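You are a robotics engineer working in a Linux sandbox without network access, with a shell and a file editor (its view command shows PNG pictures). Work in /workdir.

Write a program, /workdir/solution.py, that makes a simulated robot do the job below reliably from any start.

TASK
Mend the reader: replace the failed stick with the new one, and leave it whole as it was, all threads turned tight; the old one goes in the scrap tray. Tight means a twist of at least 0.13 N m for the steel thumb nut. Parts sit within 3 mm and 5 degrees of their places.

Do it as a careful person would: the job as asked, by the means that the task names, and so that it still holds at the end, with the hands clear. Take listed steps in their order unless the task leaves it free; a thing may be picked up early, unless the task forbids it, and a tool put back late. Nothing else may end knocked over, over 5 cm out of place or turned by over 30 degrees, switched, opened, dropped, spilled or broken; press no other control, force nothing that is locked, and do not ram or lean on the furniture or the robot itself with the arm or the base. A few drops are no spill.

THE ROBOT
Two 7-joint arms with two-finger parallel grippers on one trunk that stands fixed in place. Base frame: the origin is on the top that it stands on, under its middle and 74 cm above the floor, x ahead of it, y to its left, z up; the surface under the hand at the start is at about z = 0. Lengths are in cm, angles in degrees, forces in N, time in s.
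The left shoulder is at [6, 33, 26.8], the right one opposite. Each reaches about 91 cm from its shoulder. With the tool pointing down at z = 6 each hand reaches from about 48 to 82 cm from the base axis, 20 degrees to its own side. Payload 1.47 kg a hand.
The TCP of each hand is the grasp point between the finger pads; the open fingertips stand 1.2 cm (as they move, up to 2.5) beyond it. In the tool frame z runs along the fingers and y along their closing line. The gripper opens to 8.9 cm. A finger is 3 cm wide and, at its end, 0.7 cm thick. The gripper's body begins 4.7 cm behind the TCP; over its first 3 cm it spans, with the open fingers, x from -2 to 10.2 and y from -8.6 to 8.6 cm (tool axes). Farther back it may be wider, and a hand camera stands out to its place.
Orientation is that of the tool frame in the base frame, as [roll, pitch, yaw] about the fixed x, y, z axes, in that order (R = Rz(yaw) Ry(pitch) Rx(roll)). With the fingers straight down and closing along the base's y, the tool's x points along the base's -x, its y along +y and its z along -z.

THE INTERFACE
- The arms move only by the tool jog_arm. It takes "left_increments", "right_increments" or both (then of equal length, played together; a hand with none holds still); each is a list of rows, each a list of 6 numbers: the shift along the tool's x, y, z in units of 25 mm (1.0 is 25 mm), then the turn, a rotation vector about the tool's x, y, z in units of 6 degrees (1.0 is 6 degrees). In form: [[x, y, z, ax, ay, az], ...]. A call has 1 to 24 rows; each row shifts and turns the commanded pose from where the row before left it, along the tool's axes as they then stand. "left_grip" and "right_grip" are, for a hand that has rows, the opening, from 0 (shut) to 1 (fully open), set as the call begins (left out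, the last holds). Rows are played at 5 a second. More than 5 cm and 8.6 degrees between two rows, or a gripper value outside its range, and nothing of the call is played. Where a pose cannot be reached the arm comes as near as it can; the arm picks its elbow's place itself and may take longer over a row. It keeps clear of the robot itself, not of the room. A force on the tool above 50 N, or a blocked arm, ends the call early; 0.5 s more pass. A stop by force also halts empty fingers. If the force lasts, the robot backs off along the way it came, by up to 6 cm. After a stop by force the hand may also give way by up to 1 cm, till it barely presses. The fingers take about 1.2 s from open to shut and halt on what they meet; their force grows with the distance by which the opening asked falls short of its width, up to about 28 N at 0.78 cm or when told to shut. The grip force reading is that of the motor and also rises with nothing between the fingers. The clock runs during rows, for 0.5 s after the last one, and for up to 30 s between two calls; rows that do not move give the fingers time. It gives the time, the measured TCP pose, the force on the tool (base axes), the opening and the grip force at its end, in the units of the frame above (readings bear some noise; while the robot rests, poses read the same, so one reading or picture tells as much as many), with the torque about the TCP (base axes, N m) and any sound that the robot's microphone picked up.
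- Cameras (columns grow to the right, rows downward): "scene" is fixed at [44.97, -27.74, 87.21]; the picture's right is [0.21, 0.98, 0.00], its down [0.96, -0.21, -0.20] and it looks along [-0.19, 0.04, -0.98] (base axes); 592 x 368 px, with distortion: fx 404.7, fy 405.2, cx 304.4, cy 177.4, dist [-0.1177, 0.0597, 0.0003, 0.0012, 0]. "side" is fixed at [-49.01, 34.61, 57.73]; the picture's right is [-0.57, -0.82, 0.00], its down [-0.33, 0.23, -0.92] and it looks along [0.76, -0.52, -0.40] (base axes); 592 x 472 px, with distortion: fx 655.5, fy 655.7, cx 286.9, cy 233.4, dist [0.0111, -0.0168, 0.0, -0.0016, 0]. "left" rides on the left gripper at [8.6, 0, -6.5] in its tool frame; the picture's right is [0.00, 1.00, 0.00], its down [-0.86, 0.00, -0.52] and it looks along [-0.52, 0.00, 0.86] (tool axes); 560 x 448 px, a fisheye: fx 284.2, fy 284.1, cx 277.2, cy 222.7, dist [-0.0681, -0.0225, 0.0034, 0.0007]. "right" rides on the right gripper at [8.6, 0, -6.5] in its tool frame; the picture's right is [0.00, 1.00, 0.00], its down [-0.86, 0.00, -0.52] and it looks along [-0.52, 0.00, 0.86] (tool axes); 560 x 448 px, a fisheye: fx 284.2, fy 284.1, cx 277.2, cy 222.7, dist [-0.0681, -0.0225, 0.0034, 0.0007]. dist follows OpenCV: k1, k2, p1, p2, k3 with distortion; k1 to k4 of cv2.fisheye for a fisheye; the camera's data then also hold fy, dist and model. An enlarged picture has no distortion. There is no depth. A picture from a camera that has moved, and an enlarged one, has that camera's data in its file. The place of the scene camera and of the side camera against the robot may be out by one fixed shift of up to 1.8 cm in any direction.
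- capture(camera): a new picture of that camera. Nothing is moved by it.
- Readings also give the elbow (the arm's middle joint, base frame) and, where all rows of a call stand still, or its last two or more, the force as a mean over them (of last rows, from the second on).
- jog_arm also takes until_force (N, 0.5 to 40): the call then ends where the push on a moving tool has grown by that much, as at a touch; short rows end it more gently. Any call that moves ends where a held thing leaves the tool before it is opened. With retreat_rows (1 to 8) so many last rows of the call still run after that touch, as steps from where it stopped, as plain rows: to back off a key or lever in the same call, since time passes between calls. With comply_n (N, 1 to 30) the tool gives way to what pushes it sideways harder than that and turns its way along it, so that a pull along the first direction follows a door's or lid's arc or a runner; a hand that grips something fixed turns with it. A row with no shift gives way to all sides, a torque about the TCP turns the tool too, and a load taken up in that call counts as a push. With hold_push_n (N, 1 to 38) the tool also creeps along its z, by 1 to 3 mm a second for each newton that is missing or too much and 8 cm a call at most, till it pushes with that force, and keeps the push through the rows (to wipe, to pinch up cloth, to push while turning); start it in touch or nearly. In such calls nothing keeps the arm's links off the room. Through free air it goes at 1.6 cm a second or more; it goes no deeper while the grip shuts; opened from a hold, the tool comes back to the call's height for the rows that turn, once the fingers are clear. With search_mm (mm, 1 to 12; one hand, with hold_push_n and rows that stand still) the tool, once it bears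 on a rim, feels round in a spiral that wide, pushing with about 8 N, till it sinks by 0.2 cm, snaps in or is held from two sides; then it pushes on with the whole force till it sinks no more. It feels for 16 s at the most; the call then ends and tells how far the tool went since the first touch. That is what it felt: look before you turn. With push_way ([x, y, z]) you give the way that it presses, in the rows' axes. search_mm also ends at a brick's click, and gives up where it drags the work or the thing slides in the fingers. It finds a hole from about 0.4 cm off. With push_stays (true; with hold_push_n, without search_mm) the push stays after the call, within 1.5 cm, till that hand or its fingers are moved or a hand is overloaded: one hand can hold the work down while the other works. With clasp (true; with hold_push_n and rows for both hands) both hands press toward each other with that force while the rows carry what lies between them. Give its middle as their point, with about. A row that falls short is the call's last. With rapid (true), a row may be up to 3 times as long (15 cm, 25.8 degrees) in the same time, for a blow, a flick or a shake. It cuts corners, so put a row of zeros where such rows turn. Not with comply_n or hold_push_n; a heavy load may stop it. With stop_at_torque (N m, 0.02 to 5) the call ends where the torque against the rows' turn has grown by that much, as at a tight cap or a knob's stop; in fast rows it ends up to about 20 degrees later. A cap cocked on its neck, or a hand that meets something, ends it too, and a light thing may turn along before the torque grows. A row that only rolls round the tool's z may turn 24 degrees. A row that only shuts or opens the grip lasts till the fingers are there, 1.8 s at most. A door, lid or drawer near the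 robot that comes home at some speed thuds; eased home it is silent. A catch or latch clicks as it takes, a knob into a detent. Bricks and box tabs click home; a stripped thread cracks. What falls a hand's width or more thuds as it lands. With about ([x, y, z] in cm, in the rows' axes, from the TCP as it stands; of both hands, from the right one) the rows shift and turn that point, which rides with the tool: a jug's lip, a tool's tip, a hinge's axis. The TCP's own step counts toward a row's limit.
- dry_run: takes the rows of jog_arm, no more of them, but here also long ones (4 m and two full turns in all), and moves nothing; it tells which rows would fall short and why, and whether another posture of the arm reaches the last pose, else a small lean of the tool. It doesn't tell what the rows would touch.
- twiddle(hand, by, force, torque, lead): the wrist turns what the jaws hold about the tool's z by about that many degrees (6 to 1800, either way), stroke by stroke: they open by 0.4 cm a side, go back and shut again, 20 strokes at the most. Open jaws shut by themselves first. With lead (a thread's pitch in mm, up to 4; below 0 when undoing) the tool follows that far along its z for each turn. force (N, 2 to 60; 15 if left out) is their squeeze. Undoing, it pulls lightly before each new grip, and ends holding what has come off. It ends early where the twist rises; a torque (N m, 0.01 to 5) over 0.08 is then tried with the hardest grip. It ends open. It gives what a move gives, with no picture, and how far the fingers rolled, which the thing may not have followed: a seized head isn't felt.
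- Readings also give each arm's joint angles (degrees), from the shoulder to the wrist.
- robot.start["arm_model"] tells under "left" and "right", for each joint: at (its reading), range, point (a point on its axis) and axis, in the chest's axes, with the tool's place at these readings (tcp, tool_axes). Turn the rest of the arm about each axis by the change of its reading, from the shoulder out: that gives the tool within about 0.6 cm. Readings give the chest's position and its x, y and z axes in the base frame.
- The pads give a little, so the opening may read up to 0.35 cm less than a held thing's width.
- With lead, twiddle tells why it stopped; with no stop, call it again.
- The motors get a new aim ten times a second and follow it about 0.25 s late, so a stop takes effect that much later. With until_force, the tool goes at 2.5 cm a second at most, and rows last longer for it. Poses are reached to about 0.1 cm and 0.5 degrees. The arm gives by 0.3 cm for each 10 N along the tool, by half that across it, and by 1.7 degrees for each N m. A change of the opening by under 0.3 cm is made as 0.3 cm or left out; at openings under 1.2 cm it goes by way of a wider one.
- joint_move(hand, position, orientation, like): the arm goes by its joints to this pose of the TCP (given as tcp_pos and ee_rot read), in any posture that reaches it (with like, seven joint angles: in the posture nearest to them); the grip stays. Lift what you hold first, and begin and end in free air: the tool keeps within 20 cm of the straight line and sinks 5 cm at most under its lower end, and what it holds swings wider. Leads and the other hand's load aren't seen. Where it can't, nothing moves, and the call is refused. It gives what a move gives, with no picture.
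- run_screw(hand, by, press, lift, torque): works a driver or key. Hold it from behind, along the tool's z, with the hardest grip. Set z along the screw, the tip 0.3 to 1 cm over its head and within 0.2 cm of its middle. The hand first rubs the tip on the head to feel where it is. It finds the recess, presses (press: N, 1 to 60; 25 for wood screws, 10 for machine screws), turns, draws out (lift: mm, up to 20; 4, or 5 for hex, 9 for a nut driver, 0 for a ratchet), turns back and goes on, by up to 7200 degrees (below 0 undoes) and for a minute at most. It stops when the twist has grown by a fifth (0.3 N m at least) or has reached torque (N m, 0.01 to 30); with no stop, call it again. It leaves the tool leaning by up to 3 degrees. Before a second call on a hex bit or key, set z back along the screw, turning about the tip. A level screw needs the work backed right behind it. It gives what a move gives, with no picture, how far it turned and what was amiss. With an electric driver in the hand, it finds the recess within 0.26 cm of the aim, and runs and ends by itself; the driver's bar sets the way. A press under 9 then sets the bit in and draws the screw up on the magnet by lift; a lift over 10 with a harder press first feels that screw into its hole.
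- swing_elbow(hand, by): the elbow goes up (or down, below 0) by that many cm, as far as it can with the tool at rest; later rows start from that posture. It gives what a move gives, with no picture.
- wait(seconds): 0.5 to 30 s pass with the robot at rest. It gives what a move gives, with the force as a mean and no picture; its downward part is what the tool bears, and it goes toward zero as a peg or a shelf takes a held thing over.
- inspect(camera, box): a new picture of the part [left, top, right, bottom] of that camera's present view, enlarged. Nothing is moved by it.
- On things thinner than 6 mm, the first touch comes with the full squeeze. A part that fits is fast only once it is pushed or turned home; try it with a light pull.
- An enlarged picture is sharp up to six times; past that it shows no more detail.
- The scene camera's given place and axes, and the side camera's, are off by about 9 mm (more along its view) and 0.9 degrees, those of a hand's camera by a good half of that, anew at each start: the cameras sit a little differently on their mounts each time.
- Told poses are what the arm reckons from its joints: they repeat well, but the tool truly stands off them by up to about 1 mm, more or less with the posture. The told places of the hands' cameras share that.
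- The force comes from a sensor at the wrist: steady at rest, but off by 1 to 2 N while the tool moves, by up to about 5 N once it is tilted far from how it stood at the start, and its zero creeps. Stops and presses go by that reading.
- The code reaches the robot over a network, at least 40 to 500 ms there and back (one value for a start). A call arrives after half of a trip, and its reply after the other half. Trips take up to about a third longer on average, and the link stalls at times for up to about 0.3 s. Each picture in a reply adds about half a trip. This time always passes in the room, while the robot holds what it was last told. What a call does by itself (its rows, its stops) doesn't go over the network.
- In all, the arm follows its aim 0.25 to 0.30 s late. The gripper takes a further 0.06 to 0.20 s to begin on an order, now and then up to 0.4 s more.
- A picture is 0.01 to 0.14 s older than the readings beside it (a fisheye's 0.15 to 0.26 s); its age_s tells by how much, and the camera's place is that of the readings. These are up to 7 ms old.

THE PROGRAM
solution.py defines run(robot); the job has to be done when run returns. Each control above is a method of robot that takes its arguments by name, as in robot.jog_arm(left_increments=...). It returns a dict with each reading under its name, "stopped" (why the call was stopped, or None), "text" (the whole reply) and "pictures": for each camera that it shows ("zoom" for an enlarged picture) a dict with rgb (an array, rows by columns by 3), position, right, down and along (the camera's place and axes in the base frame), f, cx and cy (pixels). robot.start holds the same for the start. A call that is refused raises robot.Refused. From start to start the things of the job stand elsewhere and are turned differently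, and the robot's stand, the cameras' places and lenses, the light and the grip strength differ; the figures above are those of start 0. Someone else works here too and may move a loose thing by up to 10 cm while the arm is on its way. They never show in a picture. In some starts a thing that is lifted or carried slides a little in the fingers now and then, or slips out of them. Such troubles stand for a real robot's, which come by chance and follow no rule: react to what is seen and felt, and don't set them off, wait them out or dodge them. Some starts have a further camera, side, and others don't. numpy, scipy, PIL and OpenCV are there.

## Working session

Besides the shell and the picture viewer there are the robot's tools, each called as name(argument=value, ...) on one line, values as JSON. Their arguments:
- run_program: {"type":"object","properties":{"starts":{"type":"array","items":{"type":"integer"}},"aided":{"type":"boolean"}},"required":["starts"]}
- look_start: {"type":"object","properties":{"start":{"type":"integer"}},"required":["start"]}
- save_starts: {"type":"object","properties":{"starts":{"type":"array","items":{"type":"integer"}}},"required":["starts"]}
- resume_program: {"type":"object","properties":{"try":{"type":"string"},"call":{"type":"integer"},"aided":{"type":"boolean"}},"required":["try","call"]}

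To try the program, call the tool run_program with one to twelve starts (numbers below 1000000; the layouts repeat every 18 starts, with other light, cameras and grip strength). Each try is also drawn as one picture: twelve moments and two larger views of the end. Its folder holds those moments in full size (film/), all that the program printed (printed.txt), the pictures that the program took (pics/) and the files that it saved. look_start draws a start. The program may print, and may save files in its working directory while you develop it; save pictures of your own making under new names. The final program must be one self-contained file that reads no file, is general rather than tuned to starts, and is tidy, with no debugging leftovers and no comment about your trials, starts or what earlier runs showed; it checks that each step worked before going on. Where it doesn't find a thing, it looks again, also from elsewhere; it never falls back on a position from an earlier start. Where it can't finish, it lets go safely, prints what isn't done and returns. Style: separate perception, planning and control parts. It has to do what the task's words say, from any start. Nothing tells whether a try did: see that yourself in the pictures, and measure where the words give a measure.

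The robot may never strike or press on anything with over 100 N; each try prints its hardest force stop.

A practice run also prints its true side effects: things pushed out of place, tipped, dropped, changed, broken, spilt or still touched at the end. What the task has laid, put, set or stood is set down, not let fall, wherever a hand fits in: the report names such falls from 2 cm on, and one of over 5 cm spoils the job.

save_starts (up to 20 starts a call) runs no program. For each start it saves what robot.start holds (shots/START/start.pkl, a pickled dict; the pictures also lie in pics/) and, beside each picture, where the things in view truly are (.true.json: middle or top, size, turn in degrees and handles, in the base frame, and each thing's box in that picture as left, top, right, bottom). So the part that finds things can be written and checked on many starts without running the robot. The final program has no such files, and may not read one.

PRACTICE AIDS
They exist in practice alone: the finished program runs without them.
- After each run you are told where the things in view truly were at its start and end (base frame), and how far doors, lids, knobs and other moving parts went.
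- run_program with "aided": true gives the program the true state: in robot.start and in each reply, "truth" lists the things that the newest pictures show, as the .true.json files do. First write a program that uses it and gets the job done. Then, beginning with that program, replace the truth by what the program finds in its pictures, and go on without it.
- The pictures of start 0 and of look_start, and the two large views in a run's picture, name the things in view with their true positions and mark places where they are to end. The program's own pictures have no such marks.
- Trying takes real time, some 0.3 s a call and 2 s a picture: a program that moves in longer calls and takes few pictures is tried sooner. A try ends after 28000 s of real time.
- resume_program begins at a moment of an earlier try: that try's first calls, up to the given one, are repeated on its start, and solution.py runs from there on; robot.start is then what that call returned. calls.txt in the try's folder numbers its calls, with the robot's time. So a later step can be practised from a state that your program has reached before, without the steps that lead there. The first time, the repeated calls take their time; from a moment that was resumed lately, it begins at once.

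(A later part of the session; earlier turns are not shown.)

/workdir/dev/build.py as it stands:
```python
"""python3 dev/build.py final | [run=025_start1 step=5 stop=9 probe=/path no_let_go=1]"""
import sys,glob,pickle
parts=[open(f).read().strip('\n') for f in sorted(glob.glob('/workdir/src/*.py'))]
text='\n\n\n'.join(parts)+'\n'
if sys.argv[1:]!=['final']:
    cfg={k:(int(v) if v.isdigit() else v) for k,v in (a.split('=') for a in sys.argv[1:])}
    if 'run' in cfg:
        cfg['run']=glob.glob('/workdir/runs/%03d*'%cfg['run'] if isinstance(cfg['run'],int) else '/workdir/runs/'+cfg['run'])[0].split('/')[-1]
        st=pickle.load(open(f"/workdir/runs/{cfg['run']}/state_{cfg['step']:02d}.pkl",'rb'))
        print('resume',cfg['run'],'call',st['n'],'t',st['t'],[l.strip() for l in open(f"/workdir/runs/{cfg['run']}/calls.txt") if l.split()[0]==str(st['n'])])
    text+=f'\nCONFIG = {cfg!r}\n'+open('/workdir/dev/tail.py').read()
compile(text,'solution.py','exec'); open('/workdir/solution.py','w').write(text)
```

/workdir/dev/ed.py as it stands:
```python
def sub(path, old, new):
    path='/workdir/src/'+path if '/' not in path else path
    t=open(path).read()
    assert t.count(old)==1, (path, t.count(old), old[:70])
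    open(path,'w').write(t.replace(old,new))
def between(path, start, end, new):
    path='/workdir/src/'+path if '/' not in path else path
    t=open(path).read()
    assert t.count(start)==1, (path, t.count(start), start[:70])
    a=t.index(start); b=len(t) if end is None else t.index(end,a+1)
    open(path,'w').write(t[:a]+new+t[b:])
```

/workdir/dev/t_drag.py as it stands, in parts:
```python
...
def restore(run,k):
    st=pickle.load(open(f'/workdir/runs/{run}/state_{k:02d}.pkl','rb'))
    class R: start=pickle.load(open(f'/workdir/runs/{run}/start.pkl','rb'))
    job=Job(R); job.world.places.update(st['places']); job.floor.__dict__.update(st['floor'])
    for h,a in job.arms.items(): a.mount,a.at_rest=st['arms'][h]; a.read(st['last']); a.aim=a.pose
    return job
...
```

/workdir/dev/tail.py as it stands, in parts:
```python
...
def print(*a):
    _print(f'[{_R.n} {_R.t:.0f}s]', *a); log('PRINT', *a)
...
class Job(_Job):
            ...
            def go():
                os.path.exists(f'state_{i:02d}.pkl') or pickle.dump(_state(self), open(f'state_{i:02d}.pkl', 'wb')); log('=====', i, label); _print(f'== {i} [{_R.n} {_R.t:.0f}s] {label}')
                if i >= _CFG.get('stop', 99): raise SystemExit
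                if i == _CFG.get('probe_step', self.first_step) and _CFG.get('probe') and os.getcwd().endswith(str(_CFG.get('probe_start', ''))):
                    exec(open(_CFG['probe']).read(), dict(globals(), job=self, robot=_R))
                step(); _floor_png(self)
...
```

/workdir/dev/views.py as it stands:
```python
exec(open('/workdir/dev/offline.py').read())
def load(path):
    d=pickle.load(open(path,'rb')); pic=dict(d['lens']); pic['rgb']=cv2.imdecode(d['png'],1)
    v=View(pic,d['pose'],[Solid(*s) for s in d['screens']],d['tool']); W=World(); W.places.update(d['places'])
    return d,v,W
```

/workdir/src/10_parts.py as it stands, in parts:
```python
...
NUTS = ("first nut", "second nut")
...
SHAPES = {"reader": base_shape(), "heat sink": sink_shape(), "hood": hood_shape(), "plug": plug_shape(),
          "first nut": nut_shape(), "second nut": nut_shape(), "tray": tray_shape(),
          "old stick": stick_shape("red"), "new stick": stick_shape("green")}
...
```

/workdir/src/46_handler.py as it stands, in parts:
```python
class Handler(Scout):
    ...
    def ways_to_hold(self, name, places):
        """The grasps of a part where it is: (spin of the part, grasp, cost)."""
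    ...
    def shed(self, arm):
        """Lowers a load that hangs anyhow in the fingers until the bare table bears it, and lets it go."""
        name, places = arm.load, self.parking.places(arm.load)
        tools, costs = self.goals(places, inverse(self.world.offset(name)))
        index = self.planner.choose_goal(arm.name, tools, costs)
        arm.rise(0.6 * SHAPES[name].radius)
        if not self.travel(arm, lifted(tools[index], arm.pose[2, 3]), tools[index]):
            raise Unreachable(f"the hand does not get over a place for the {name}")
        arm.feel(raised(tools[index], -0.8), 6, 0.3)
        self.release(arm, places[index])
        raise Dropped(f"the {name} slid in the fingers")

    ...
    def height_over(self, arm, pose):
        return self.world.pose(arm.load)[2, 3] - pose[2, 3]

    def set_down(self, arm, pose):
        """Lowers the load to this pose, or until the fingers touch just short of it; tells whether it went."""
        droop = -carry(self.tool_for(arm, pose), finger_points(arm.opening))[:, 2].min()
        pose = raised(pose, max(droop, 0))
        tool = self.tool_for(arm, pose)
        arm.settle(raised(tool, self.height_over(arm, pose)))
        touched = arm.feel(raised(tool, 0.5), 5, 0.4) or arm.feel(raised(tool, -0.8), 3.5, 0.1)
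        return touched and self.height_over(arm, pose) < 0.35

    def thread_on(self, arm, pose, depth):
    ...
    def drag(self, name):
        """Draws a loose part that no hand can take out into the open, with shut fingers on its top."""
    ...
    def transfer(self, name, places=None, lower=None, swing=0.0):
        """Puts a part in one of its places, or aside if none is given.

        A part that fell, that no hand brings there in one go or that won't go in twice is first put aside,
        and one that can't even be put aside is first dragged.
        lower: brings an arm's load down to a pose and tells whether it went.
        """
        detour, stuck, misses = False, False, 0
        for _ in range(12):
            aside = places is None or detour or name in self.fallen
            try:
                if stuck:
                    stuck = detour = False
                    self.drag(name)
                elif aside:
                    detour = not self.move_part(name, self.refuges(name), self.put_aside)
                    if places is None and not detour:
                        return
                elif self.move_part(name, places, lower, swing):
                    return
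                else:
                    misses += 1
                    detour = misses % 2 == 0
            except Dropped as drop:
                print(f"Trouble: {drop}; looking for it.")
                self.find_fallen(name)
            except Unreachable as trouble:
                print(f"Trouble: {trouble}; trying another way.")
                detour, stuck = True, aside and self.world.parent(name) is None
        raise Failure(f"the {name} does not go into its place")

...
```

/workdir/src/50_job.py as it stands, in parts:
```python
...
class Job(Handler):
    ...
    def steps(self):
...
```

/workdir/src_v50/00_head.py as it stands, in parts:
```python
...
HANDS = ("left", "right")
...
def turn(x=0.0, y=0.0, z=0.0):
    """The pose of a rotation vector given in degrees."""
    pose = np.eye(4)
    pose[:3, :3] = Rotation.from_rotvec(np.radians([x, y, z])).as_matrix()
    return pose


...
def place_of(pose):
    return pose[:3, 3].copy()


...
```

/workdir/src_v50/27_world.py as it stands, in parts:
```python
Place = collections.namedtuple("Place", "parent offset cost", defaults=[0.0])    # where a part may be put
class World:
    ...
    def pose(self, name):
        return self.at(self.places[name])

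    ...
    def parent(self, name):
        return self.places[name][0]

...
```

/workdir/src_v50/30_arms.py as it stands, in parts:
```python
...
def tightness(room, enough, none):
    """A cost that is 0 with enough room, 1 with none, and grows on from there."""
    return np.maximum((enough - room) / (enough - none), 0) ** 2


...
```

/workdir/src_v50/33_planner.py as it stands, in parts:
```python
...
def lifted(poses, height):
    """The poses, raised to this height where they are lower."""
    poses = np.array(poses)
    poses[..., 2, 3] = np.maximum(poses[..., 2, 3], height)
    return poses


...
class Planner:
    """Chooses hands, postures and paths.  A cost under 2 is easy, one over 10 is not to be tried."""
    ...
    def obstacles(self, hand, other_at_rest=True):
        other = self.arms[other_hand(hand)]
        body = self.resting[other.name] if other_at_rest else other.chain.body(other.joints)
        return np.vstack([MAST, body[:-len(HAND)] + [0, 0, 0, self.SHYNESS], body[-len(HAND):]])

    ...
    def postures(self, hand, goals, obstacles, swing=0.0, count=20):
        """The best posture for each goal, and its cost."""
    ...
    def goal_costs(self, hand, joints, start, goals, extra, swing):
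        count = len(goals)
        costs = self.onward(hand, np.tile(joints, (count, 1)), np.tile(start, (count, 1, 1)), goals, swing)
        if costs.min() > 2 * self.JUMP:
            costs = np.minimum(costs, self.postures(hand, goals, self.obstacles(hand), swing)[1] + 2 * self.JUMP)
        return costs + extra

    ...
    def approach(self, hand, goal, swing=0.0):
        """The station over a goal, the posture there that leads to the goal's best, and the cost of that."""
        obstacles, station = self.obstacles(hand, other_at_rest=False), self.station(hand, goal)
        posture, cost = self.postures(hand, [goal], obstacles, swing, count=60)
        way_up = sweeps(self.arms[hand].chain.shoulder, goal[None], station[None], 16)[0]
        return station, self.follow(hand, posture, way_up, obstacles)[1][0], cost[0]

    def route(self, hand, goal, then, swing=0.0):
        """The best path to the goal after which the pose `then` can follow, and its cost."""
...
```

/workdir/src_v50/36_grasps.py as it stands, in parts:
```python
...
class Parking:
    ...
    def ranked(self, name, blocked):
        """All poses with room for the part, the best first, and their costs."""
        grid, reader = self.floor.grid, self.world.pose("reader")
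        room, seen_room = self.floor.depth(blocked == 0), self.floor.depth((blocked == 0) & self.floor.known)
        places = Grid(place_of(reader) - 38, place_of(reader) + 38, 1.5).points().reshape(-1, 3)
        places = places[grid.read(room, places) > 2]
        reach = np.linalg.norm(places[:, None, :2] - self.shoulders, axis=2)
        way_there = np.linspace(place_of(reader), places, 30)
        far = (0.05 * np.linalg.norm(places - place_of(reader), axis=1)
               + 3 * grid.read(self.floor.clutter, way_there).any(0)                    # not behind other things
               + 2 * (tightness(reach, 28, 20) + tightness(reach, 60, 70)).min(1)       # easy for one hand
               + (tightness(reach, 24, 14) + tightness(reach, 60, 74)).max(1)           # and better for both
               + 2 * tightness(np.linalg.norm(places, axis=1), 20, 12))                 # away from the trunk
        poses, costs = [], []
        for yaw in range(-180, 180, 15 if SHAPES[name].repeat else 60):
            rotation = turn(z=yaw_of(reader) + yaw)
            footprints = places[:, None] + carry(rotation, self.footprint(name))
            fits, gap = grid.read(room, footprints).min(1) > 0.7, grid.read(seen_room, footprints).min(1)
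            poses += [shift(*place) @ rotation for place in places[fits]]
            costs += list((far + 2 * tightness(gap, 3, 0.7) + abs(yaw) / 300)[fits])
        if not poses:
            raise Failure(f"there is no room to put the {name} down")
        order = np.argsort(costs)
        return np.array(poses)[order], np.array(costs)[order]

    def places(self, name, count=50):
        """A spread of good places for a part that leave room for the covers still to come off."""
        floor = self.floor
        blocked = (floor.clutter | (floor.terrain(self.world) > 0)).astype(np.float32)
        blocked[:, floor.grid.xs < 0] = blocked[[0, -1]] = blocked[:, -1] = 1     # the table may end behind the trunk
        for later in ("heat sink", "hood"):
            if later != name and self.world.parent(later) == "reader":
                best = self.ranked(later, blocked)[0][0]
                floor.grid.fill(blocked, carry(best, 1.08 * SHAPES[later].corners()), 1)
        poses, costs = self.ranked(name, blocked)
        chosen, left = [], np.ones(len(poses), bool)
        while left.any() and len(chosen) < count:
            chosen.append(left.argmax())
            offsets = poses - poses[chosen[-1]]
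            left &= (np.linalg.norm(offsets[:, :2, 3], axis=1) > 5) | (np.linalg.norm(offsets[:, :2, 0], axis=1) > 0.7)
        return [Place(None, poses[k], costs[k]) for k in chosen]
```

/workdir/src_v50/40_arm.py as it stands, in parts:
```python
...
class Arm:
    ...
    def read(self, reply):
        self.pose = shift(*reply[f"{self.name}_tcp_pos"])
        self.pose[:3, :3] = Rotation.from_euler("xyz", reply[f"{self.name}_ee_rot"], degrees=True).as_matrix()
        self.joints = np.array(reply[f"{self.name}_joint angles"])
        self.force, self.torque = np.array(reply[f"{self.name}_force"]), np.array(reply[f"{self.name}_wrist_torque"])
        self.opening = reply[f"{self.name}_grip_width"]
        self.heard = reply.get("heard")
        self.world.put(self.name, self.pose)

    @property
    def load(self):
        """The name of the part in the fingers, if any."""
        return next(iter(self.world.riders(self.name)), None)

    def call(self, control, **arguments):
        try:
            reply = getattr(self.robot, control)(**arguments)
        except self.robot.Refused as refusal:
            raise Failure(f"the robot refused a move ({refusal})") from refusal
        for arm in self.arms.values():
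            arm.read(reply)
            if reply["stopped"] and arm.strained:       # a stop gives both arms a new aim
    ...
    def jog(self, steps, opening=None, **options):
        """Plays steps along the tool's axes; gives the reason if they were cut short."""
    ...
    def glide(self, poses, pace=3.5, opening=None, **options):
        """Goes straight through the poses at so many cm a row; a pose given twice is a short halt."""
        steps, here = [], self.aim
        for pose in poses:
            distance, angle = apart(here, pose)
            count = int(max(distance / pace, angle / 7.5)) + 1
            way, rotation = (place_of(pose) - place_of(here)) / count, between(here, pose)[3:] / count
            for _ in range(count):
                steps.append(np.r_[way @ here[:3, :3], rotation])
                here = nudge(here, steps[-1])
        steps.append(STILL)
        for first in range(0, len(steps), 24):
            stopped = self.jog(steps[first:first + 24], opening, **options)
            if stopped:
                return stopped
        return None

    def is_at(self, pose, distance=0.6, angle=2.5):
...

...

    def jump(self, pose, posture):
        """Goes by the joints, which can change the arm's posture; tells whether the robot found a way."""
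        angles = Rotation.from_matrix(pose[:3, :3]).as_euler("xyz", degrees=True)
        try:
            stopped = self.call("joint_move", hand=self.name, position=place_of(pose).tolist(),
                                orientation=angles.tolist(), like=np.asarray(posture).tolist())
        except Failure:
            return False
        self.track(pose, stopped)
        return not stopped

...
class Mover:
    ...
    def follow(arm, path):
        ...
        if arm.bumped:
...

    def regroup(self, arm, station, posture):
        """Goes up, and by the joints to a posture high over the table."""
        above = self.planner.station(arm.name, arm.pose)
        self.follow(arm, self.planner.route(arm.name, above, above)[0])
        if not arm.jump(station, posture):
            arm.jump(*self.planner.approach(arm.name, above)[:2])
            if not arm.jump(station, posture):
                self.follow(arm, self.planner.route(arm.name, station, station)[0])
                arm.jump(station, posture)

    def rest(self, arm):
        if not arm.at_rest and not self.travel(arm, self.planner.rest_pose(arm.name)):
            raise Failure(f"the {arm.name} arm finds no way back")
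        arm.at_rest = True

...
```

```bash
cd /workdir && python3 - <<'E'
exec(open('/workdir/dev/ed.py').read())
sub('40_arm.py','''            stopped = self.jog(steps[first:first + 24], opening, **options)
            if stopped:
                return stopped
        return None
''','''            goal = functools.reduce(nudge, steps[first:first + 24], self.aim)
            stopped = self.jog(steps[first:first + 24], opening, **options)
            if stopped or not self.is_at(goal, 1.5, 5):
                return stopped
        return None
''')
sub('40_arm.py','''        """Goes by the joints, which can change the arm's posture; tells whether the robot found a way."""
        angles''','''        """Goes by the joints, which can change the arm's posture; tells whether the robot found a way."""
        if not self.is_aloft:   # such a move swings wide
            return False
        angles''')
sub('40_arm.py','''    def jump(self, pose, posture):''','''    @property
    def is_aloft(self):
        return self.pose[2, 3] > Planner.SAFE_HEIGHT - 2

    def jump(self, pose, posture):''')
between('40_arm.py','    def regroup(self, arm, station, posture):','    def rest(self, arm):','''    def climb(self, arm):
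        """Goes up over all things, whichever way is easiest; tells whether it got there."""
        for _ in range(4):
            station = self.planner.station(arm.name, arm.pose)
            goals = [station, lifted(arm.pose, station[2, 3])] + [station @ turn(z=roll) for roll in (-45, 45, -90, 90)]
            routes = [self.planner.route(arm.name, goal, goal) for goal in goals]
            path, _ = routes[np.argmin([cost + 0.4 * k for k, (_, cost) in enumerate(routes)])]
            if self.follow(arm, path) or arm.is_aloft:
                return True
            arm.dead_ends.append(path[-1])
        return False

    def regroup(self, arm, station, posture):
        """Goes up, and by the joints to a posture high over the table."""
        if self.climb(arm) and not arm.jump(station, posture):
            arm.jump(*self.planner.approach(arm.name, arm.pose)[:2])
            if not arm.jump(station, posture):
                self.follow(arm, self.planner.route(arm.name, station, station)[0])
                arm.jump(station, posture)

''')
sub('46_handler.py','''        return touched and self.height_over(arm, pose) < 0.35
''','''        return touched and self.height_over(arm, pose) < 0.35 + 0.05 * SHAPES[arm.load].radius
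''')
sub('46_handler.py','''        """Lowers a load that hangs anyhow in the fingers until the bare table bears it, and lets it go."""''','''        """Lowers a load, however it hangs in the fingers, until the bare table bears it, and lets it go."""''')
sub('46_handler.py','''f"the {name} slid in the fingers"''','''f"the {name} had to be put down as it hung in the fingers"''')
sub('46_handler.py','''        and one that can't even be put aside is first dragged.
''','''        and one that can't even be put aside is first shed or dragged.
''')
sub('46_handler.py','''                    stuck = detour = False
                    self.drag(name)
''','''                    stuck = detour = False
                    if self.world.parent(name) in HANDS:
                        self.shed(self.arms[self.world.parent(name)])
                    self.drag(name)
''')
sub('46_handler.py','''aside and self.world.parent(name) is None''','''aside and self.world.parent(name) in (None, *HANDS)''')
sub('36_grasps.py','''        way_there = np.linspace(place_of(reader), places, 30)
''','''        way_there, holder = np.linspace(place_of(reader), places, 30), self.world.parent(name)
        own_reach = reach[:, [HANDS.index(holder)]] if holder in HANDS else reach
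        shared = 4 if name in NUTS else 1   # either hand may bring the plug to a nut
''')
sub('36_grasps.py','''               + 3 * grid.read(self.floor.clutter, way_there).any(0)                    # not behind other things
               + 2 * (tightness(reach, 28, 20) + tightness(reach, 60, 70)).min(1)       # easy for one hand
               + (tightness(reach, 24, 14) + tightness(reach, 60, 74)).max(1)           # and better for both
               + 2 * tightness(np.linalg.norm(places, axis=1), 20, 12))                 # away from the trunk
''','''               + 3 * grid.read(self.floor.clutter, way_there).any(0)                        # not behind other things
               + 2 * (tightness(own_reach, 28, 20) + tightness(own_reach, 60, 70)).min(1)   # easy for one hand
               + shared * (tightness(reach, 24, 14) + tightness(reach, 60, 74)).max(1)      # and better for both
               + 2 * tightness(np.linalg.norm(places, axis=1), 20, 12))                     # away from the trunk
''')
E
python3 dev/undefined.py; cat dev/t_park.py; cat src/27_world.py | sed -n 1,135p
```

```text
undefined {}
attrs set()
unused []
long lines []
__name__='x'; exec(open('/workdir/dev/t_drag.py').read())
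import os
exec(open('/workdir/dev/t_floor.py').read().split("if __name__")[0].split('\n',1)[1])
ims=[]
for run in sys.argv[1:]:
    job=restore(run,1); out=[]
    v,W,st=last_map_view(run); F=job.floor; F.forget(); stt=pickle.load(open(f'/workdir/runs/{run}/start.pkl','rb'))
    sph=np.vstack([MAST[:-1]]+[job.arms[h].chain.body(st['last'][h+'_joint angles']) for h in HANDS]); v.screens=[Ball(b[:3],b[3]+1.5) for b in sph]
    F.update(v,W); im=floor_pic(v,F,2)
    for name in (*NUTS,'hood','heat sink'):
        try:
            P=job.parking.places(name); opts=job.ways_to_hold(name,P); W=job.world
            hand,i=job.planner.choose_visit([W.pose(name)@s@g for s,g,_ in opts],goals=lambda k:job.goals(P,opts[k][1]),extra=np.array([c for *_,c in opts]))
            tool=W.pose(name)@opts[i][1]; q=job.planner.postures(hand,[tool],job.planner.obstacles(hand))[0][0]
            c=job.planner.goal_costs(hand,q,tool,*job.goals(P,opts[i][1]),0); p=P[c.argmin()]
            W.put(name,p.offset); out.append(f'| {name} n={len(P)} {place_of(p.offset)[:2].round(0)} c={c.min():.1f}')
            pts=F.grid.cells(carry(p.offset,SHAPES[name].corners()))*2; cv2.polylines(im,[cv2.convexHull(pts.astype(np.int32))],True,(255,0,255),2)
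        except Failure as e: out.append(f'{name} NONE {e}')
    print(run,int(run.split('start')[1])%18,*out)
    ims.append(im.transpose(1,0,2)[20:400, 90:690].copy())
sheet(ims,2)


Place = collections.namedtuple("Place", "parent offset cost", defaults=[0.0])    # where a part may be put


class World:
    """Where everything is.  Each thing stands on the table or rides on another thing or a hand."""

    def __init__(self):
        self.places = {}

    def put(self, name, pose, parent=None):
        """Notes a thing's pose, given in its parent's frame if it has one."""
        self.places[name] = parent, pose

    def move(self, name, pose):
        """Notes a thing's pose in the base frame; it keeps its parent."""
        parent = self.parent(name)
        self.put(name, pose if parent is None else inverse(self.pose(parent)) @ pose, parent)

    def at(self, place):
        parent, offset = place[:2]
        return offset if parent is None else self.pose(parent) @ offset

    def pose(self, name):
        return self.at(self.places[name])

    def knows(self, name):
        return name in self.places and (self.parent(name) is None or self.knows(self.parent(name)))

    def parent(self, name):
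        return self.places[name][0]

    def offset(self, name):
        return self.places[name][1]

    def riders(self, name):
        return [rider for rider, (parent, _) in self.places.items() if parent == name]

    def root(self, name):
        parent = self.parent(name)
        return name if parent is None else self.root(parent)

    def things(self, without=()):
        return [name for name in self.places if name in SHAPES and name not in without and self.knows(name)]

    def shape(self, name):
        """A thing's shape together with all that rides on it."""
        whole = copy.deepcopy(SHAPES[name])
        for rider in self.riders(name):
            whole.add(SHAPES[rider], self.offset(rider))
        return whole

    def solids(self, without=()):
        return [solid.moved(self.pose(name)) for name in self.things(without) for solid in SHAPES[name].solids]


class Floor:
    """A map of the table from above: where it is bare and how high the other things may stand."""

    SLOPE, SMALL_THINGS, LOW_THINGS, TALL_THINGS, WALL = 2.6, 5.5, 11.5, 27.0, 100.0
    FAR_SIDE = 41.0     # beyond the reader, from where a wall may stand; from above it looks like the table

    def __init__(self):
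        self.grid = Grid((-12, -85), (80, 60), 0.4)
        self.forget()

    def forget(self):
        self.known = np.zeros(self.grid.shape, bool)
        self.clutter = np.zeros(self.grid.shape, bool)
        self.heights = np.full(self.grid.shape, np.nan, np.float32)

    def update(self, view, world):
        """Takes in what an overhead view shows of the table between the known things."""
        grid = self.grid
        colours, shown = grid.picture(view, 0.0)
        hidden = np.zeros(grid.shape, np.uint8)
        for name in world.things():
            corners = carry(world.pose(name), SHAPES[name].corners())
            cast = view.eye + (corners - view.eye) * view.eye[2] / (view.eye[2] - corners[:, 2:])
            grid.fill(hidden, np.vstack([corners, cast]), 1)
        seen = shown & (grid.grown(hidden, 1.6) == 0)
        near = seen & (np.linalg.norm(grid.points() - place_of(world.pose("reader")), axis=2) < 22)
        if near.sum() < 500:
            return
        marked, bright = self.marks(colours, near)
        filled = grid.closed(marked & seen, 8) & bright & seen      # blank paper between printed marks
        paper = grid.grown(cv2.GaussianBlur(filled.astype(np.float32), (0, 0), 5 / grid.step) > 0.5, 6) > 0
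        closed = grid.closed((marked | filled | paper & bright) & seen, 2.8)
        self.clutter[seen] = closed[seen]
        self.known |= seen
        depth = self.depth(self.clutter)
        sloped = np.minimum(1.5 + self.SLOPE * depth, self.TALL_THINGS)
        boxy = np.where(grid.grown(depth, 3.6) > 2.2, self.LOW_THINGS, sloped)      # high right to the edge
        self.heights[shown] = (self.clutter * np.where(paper, sloped, boxy))[shown]
        self.heights[:, grid.xs > world.pose("reader")[0, 3] + self.FAR_SIDE] = self.WALL

    def marks(self, colours, near):
        """Which cells look like neither table nor mat, and which are bright."""
        logs = np.log(colours + 12)
        warmth, greenness = logs[..., 0] - logs[..., 2], logs[..., 1] - logs[..., [0, 2]].mean(2)
        warmth = warmth - np.percentile(warmth[near], 55)
        greenness = greenness - np.median(greenness[near])
        light = logs.mean(2) - np.percentile(logs.mean(2)[near], 35)
        strokes = cv2.morphologyEx(light.astype(np.float32), cv2.MORPH_BLACKHAT, self.grid.disc(1.2))
        marked = (warmth > 0.2) | (warmth < -0.62) | (np.abs(greenness) > 0.12) | (light < -0.8) | (strokes > 0.17)
        return marked, (light > 0.1) & (np.abs(warmth) < 0.2)

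    def least_known(self, middle):
        """Places about the middle, those first near which the most is unseen."""
        places = Grid(middle - 30, middle + 31, 15).points().reshape(-1, 3)
        distances = np.linalg.norm(places - middle, axis=1)
        unseen = self.grid.read(cv2.blur((~self.known).astype(np.float32), (45, 45)), places)
        return [places[k] for k in np.argsort(distances / 60 - np.sqrt(np.maximum(unseen, 0))) if distances[k] < 35]

    def block(self, points):
        """Notes that something stands under these points."""
        layer = np.zeros(self.grid.shape, np.float32)
        self.grid.fill(layer, points, 1)
        self.clutter |= layer > 0

    def depth(self, mask):
        """How far each cell lies inside the mask."""
        return self.grid.step * cv2.distanceTransform(mask.astype(np.uint8), cv2.DIST_L2, 5)

    def terrain(self, world, without=()):
        """The height of all that stands on the table, or may stand where it is unseen."""
        things = np.zeros_like(self.heights)
        for name in world.things(without):
            if world.root(name) not in HANDS:
                corners, layer = carry(world.pose(name), SHAPES[name].corners()), np.zeros_like(things)
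                self.grid.fill(layer, corners, corners[:, 2].max())
                things = np.maximum(things, layer)
        unseen = np.where(self.depth(things == 0) < 9, self.SMALL_THINGS, self.LOW_THINGS)
        return np.maximum(things, np.where(np.isnan(self.heights), unseen, self.heights))
```

```bash
cd /workdir && python3 dev/t_park.py 050_start144 050_start146 050_start159 050_start133 2>&1 | cut -c1-260; cp -r src src_v51; python3 dev/build.py stop=99
```

```text
050_start144 0 | first nut n=50 [ 44. -16.] c=2.6 | second nut n=50 [38.  3.] c=3.9 | hood n=20 [ 20. -21.] c=3.1 | heat sink n=26 [35. -4.] c=0.8
050_start146 2 | first nut n=50 [ 35. -11.] c=1.3 | second nut n=50 [44.  1.] c=1.1 | hood n=41 [ 42. -14.] c=1.1 | heat sink n=50 [20.  7.] c=0.6
050_start159 15 | first nut n=50 [ 24. -22.] c=11.1 | second nut n=50 [ 25. -25.] c=5.5 | hood n=50 [ 40. -37.] c=2.5 | heat sink n=50 [ 13. -16.] c=2.5
050_start133 7 | first nut n=50 [ 30. -15.] c=0.7 | second nut n=50 [30. 11.] c=0.8 | hood n=50 [12. 18.] c=3.8 | heat sink n=50 [21.  5.] c=1.0
```

```bash
cd /workdir && grep -n -A4 "def tightness" src/*.py; cat > /tmp/p1.py <<'E'
__name__='x'; exec(open('/workdir/dev/t_drag.py').read())
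for run in ('050_start159','050_start141'):
    job=restore(run,1); W=job.world; name='first nut'
    P=job.parking.places(name); opts=job.ways_to_hold(name,P)
    print([(place_of(p.offset)[:2].round(0).tolist(),round(p.cost,1)) for p in P[:50:4]])
    for hand in HANDS:
        for i in range(len(opts)):
            tool=W.pose(name)@opts[i][1]; q,c0=job.planner.postures(hand,[tool],job.planner.obstacles(hand))
            c=job.planner.goal_costs(hand,q[0],tool,*job.goals(P,opts[i][1]),0); p=P[c.argmin()]
            print(run,hand,i,place_of(tool),c0,c.min().round(1),place_of(p.offset),round(p.cost,1))
E
python3 /tmp/p1.py
```

```text
src/30_arms.py:27:def tightness(room, enough, none):
src/30_arms.py-28-    """A cost that is 0 with enough room, 1 with none, and grows on from there."""
src/30_arms.py-29-    return np.maximum((enough - room) / (enough - none), 0) ** 2
src/30_arms.py-30-
src/30_arms.py-31-
[([37.0, -23.0], np.float64(1.2)), ([39.0, -23.0], np.float64(1.7)), ([24.0, -22.0], np.float64(1.8)), ([30.0, -20.0], np.float64(2.3)), ([9.0, -13.0], np.float64(2.9)), ([9.0, -13.0], np.float64(3.2)), ([43.0, -23.0], np.float64(3.9)), ([55.0, -4.0], np.float64(5.4)), ([55.0, -4.0], np.float64(5.6)), ([9.0, -19.0], np.float64(5.8)), ([22.0, -28.0], np.float64(6.0)), ([10.0, -19.0], np.float64(6.2)), ([60.0, -7.0], np.float64(6.3))]
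050_start159 left 0 [ 20.04 -40.65   5.71] [132.23] 35.8 [ 37.07 -23.35   0.  ] 1.2
050_start159 left 1 [ 20.04 -40.65   5.71] [130.5] 35.8 [ 37.07 -23.35   0.  ] 1.2
050_start159 right 0 [ 20.04 -40.65   5.71] [24.54] 35.8 [ 37.07 -23.35   0.  ] 1.2
050_start159 right 1 [ 20.04 -40.65   5.71] [23.66] 35.8 [ 37.07 -23.35   0.  ] 1.2
[([37.0, -23.0], np.float64(1.2)), ([24.0, -22.0], np.float64(1.4)), ([31.0, -20.0], np.float64(1.7)), ([28.0, -19.0], np.float64(1.9)), ([16.0, 1.0], np.float64(2.5)), ([16.0, 1.0], np.float64(2.8)), ([39.0, -11.0], np.float64(3.0)), ([16.0, 1.0], np.float64(3.2)), ([39.0, -17.0], np.float64(3.5)), ([24.0, -25.0], np.float64(4.0)), ([10.0, -7.0], np.float64(4.4)), ([12.0, -2.0], np.float64(4.8)), ([9.0, -7.0], np.float64(5.2))]
050_start141 left 0 [ 20.06 -40.58   5.74] [130.54] 35.8 [ 37.08 -23.3    0.  ] 1.2
050_start141 left 1 [ 20.06 -40.58   5.74] [123.13] 35.8 [ 26.58 -20.3    0.  ] 1.2
050_start141 right 0 [ 20.06 -40.58   5.74] [24.47] 35.8 [ 37.08 -23.3    0.  ] 1.2
050_start141 right 1 [ 20.06 -40.58   5.74] [23.51] 35.8 [ 37.08 -23.3    0.  ] 1.2
```

```bash
cd /workdir && sed -i 's/W=job.world; name/W=job.world; job.planner.refresh(); name/' /tmp/p1.py && python3 /tmp/p1.py | grep -v "^\[" ; grep -n "CHOOSE_VISIT\|ROUTE\|APPROACH" runs/050_start159/log.txt | sed -n '20,40p' | cut -c1-150
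```

```text
050_start159 left 0 [ 20.04 -40.65   5.71] [119.21] 9.4 [ 23.57 -21.85   0.  ] 1.8
050_start159 left 1 [ 20.04 -40.65   5.71] [114.43] 9.2 [ 23.57 -21.85   0.  ] 1.6
050_start159 right 0 [ 20.04 -40.65   5.71] [10.96] 11.7 [ 23.57 -21.85   0.  ] 2.0
050_start159 right 1 [ 20.04 -40.65   5.71] [10.09] 11.1 [ 23.57 -21.85   0.  ] 1.6
050_start141 left 0 [ 20.06 -40.58   5.74] [114.46] 7.4 [ 23.58 -21.8    0.  ] 1.4
050_start141 left 1 [ 20.06 -40.58   5.74] [106.13] 7.2 [ 37.08 -23.3    0.  ] 1.2
050_start141 right 0 [ 20.06 -40.58   5.74] [11.03] 7.8 [ 37.08 -23.3    0.  ] 1.8
050_start141 right 1 [ 20.06 -40.58   5.74] [10.06] 7.2 [ 37.08 -23.3    0.  ] 1.2
43:  21   44.0 APPROACH (array([ -4., -35.,  -1., 130.,  -1.,  85., -59.]), '0.0') cpu 0.1
47:  23   48.1 ROUTE ('right', array([-39.05, -59.  ,  34.  ]), 'top 34.0 cost 12.2') cpu 0.1
48:  23   48.1 APPROACH (array([-150.,    0.,   -0.,   98.,    0.,   82.,    0.]), '0.0') cpu 0.1
49:  23   48.1 ROUTE ('right', array([ 35.86, -35.65,  34.  ]), 'top 34.0 cost 0.0') cpu 0.1
52:  25   56.8 ROUTE ('right', array([-39.05, -59.  ,  34.  ]), 'top 34.0 cost 0.0') cpu 0.1
55:  26   58.9 ROUTE ('left', array([ 23.44, -27.1 ,  20.  ]), 'top 112.2 cost 124.8') cpu 0.1
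56:  26   58.9 APPROACH (array([ 72.,   0.,   1.,  98.,  -0.,  82., -15.]), '0.1') cpu 0.1
57:  26   58.9 ROUTE ('left', array([-35.59,  57.  ,  34.  ]), 'top 34.0 cost 0.0') cpu 0.1
60:  28   66.5 ROUTE ('left', array([ 23.44, -27.1 ,  20.  ]), 'top 34.0 cost 0.2') cpu 0.1
64:  31   70.0 ROUTE ('left', array([ 23.02, -26.84,  14.  ]), 'top 20.0 cost 0.2') cpu 0.1
65:  31   70.0 APPROACH (array([ 75.,   0.,  -1.,  98.,   0.,  82., -15.]), '0.2') cpu 0.1
68:  33   74.4 ROUTE ('left', array([ 25.94, -21.6 ,  14.  ]), 'top 14.1 cost 0.0') cpu 0.1
69:  33   74.4 APPROACH (array([70.,  0., -0., 98.,  0., 82., 31.]), '0.0') cpu 0.1
72:  35   78.7 ROUTE ('left', array([ 23.02, -26.84,  14.  ]), 'top 14.0 cost 0.0') cpu 0.1
73:  35   78.7 APPROACH (array([72.,  0.,  2., 98., -0., 82., 45.]), '0.0') cpu 0.1
76:  37   81.4 ROUTE ('left', array([ 20.1 , -32.09,  14.  ]), 'top 14.0 cost 17.5') cpu 0.1
77:  37   81.4 APPROACH (array([77.,  0.,  0., 98.,  0., 82., 59.]), '17.5') cpu 0.1
80:  39   84.2 ROUTE ('left', array([ 23.02, -26.84,  14.  ]), 'top 14.0 cost 0.4') cpu 0.1
81:  39   84.2 APPROACH (array([ 71.,   0.,   3.,  98.,  -0.,  82., 105.]), '0.4') cpu 0.1
85:  41   88.5 ROUTE ('left', array([-39.05,  59.  ,  34.  ]), 'top 112.2 cost 708.9') cpu 0.1
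86:  41   88.5 APPROACH (array([-148.,    0.,   -2.,   98.,    0.,   82.,   -0.]), '0.0') cpu 0.1
```

```bash
cd /workdir && python3 - <<'E'
exec(open('/workdir/dev/ed.py').read())
sub('36_grasps.py','Place(None, poses[k], costs[k]) for k in chosen','Place(None, poses[k], costs[k] - costs[0]) for k in chosen')
E
rm -rf src_v51; cp -r src src_v51; python3 dev/build.py stop=99
```

```text
(no output)
```

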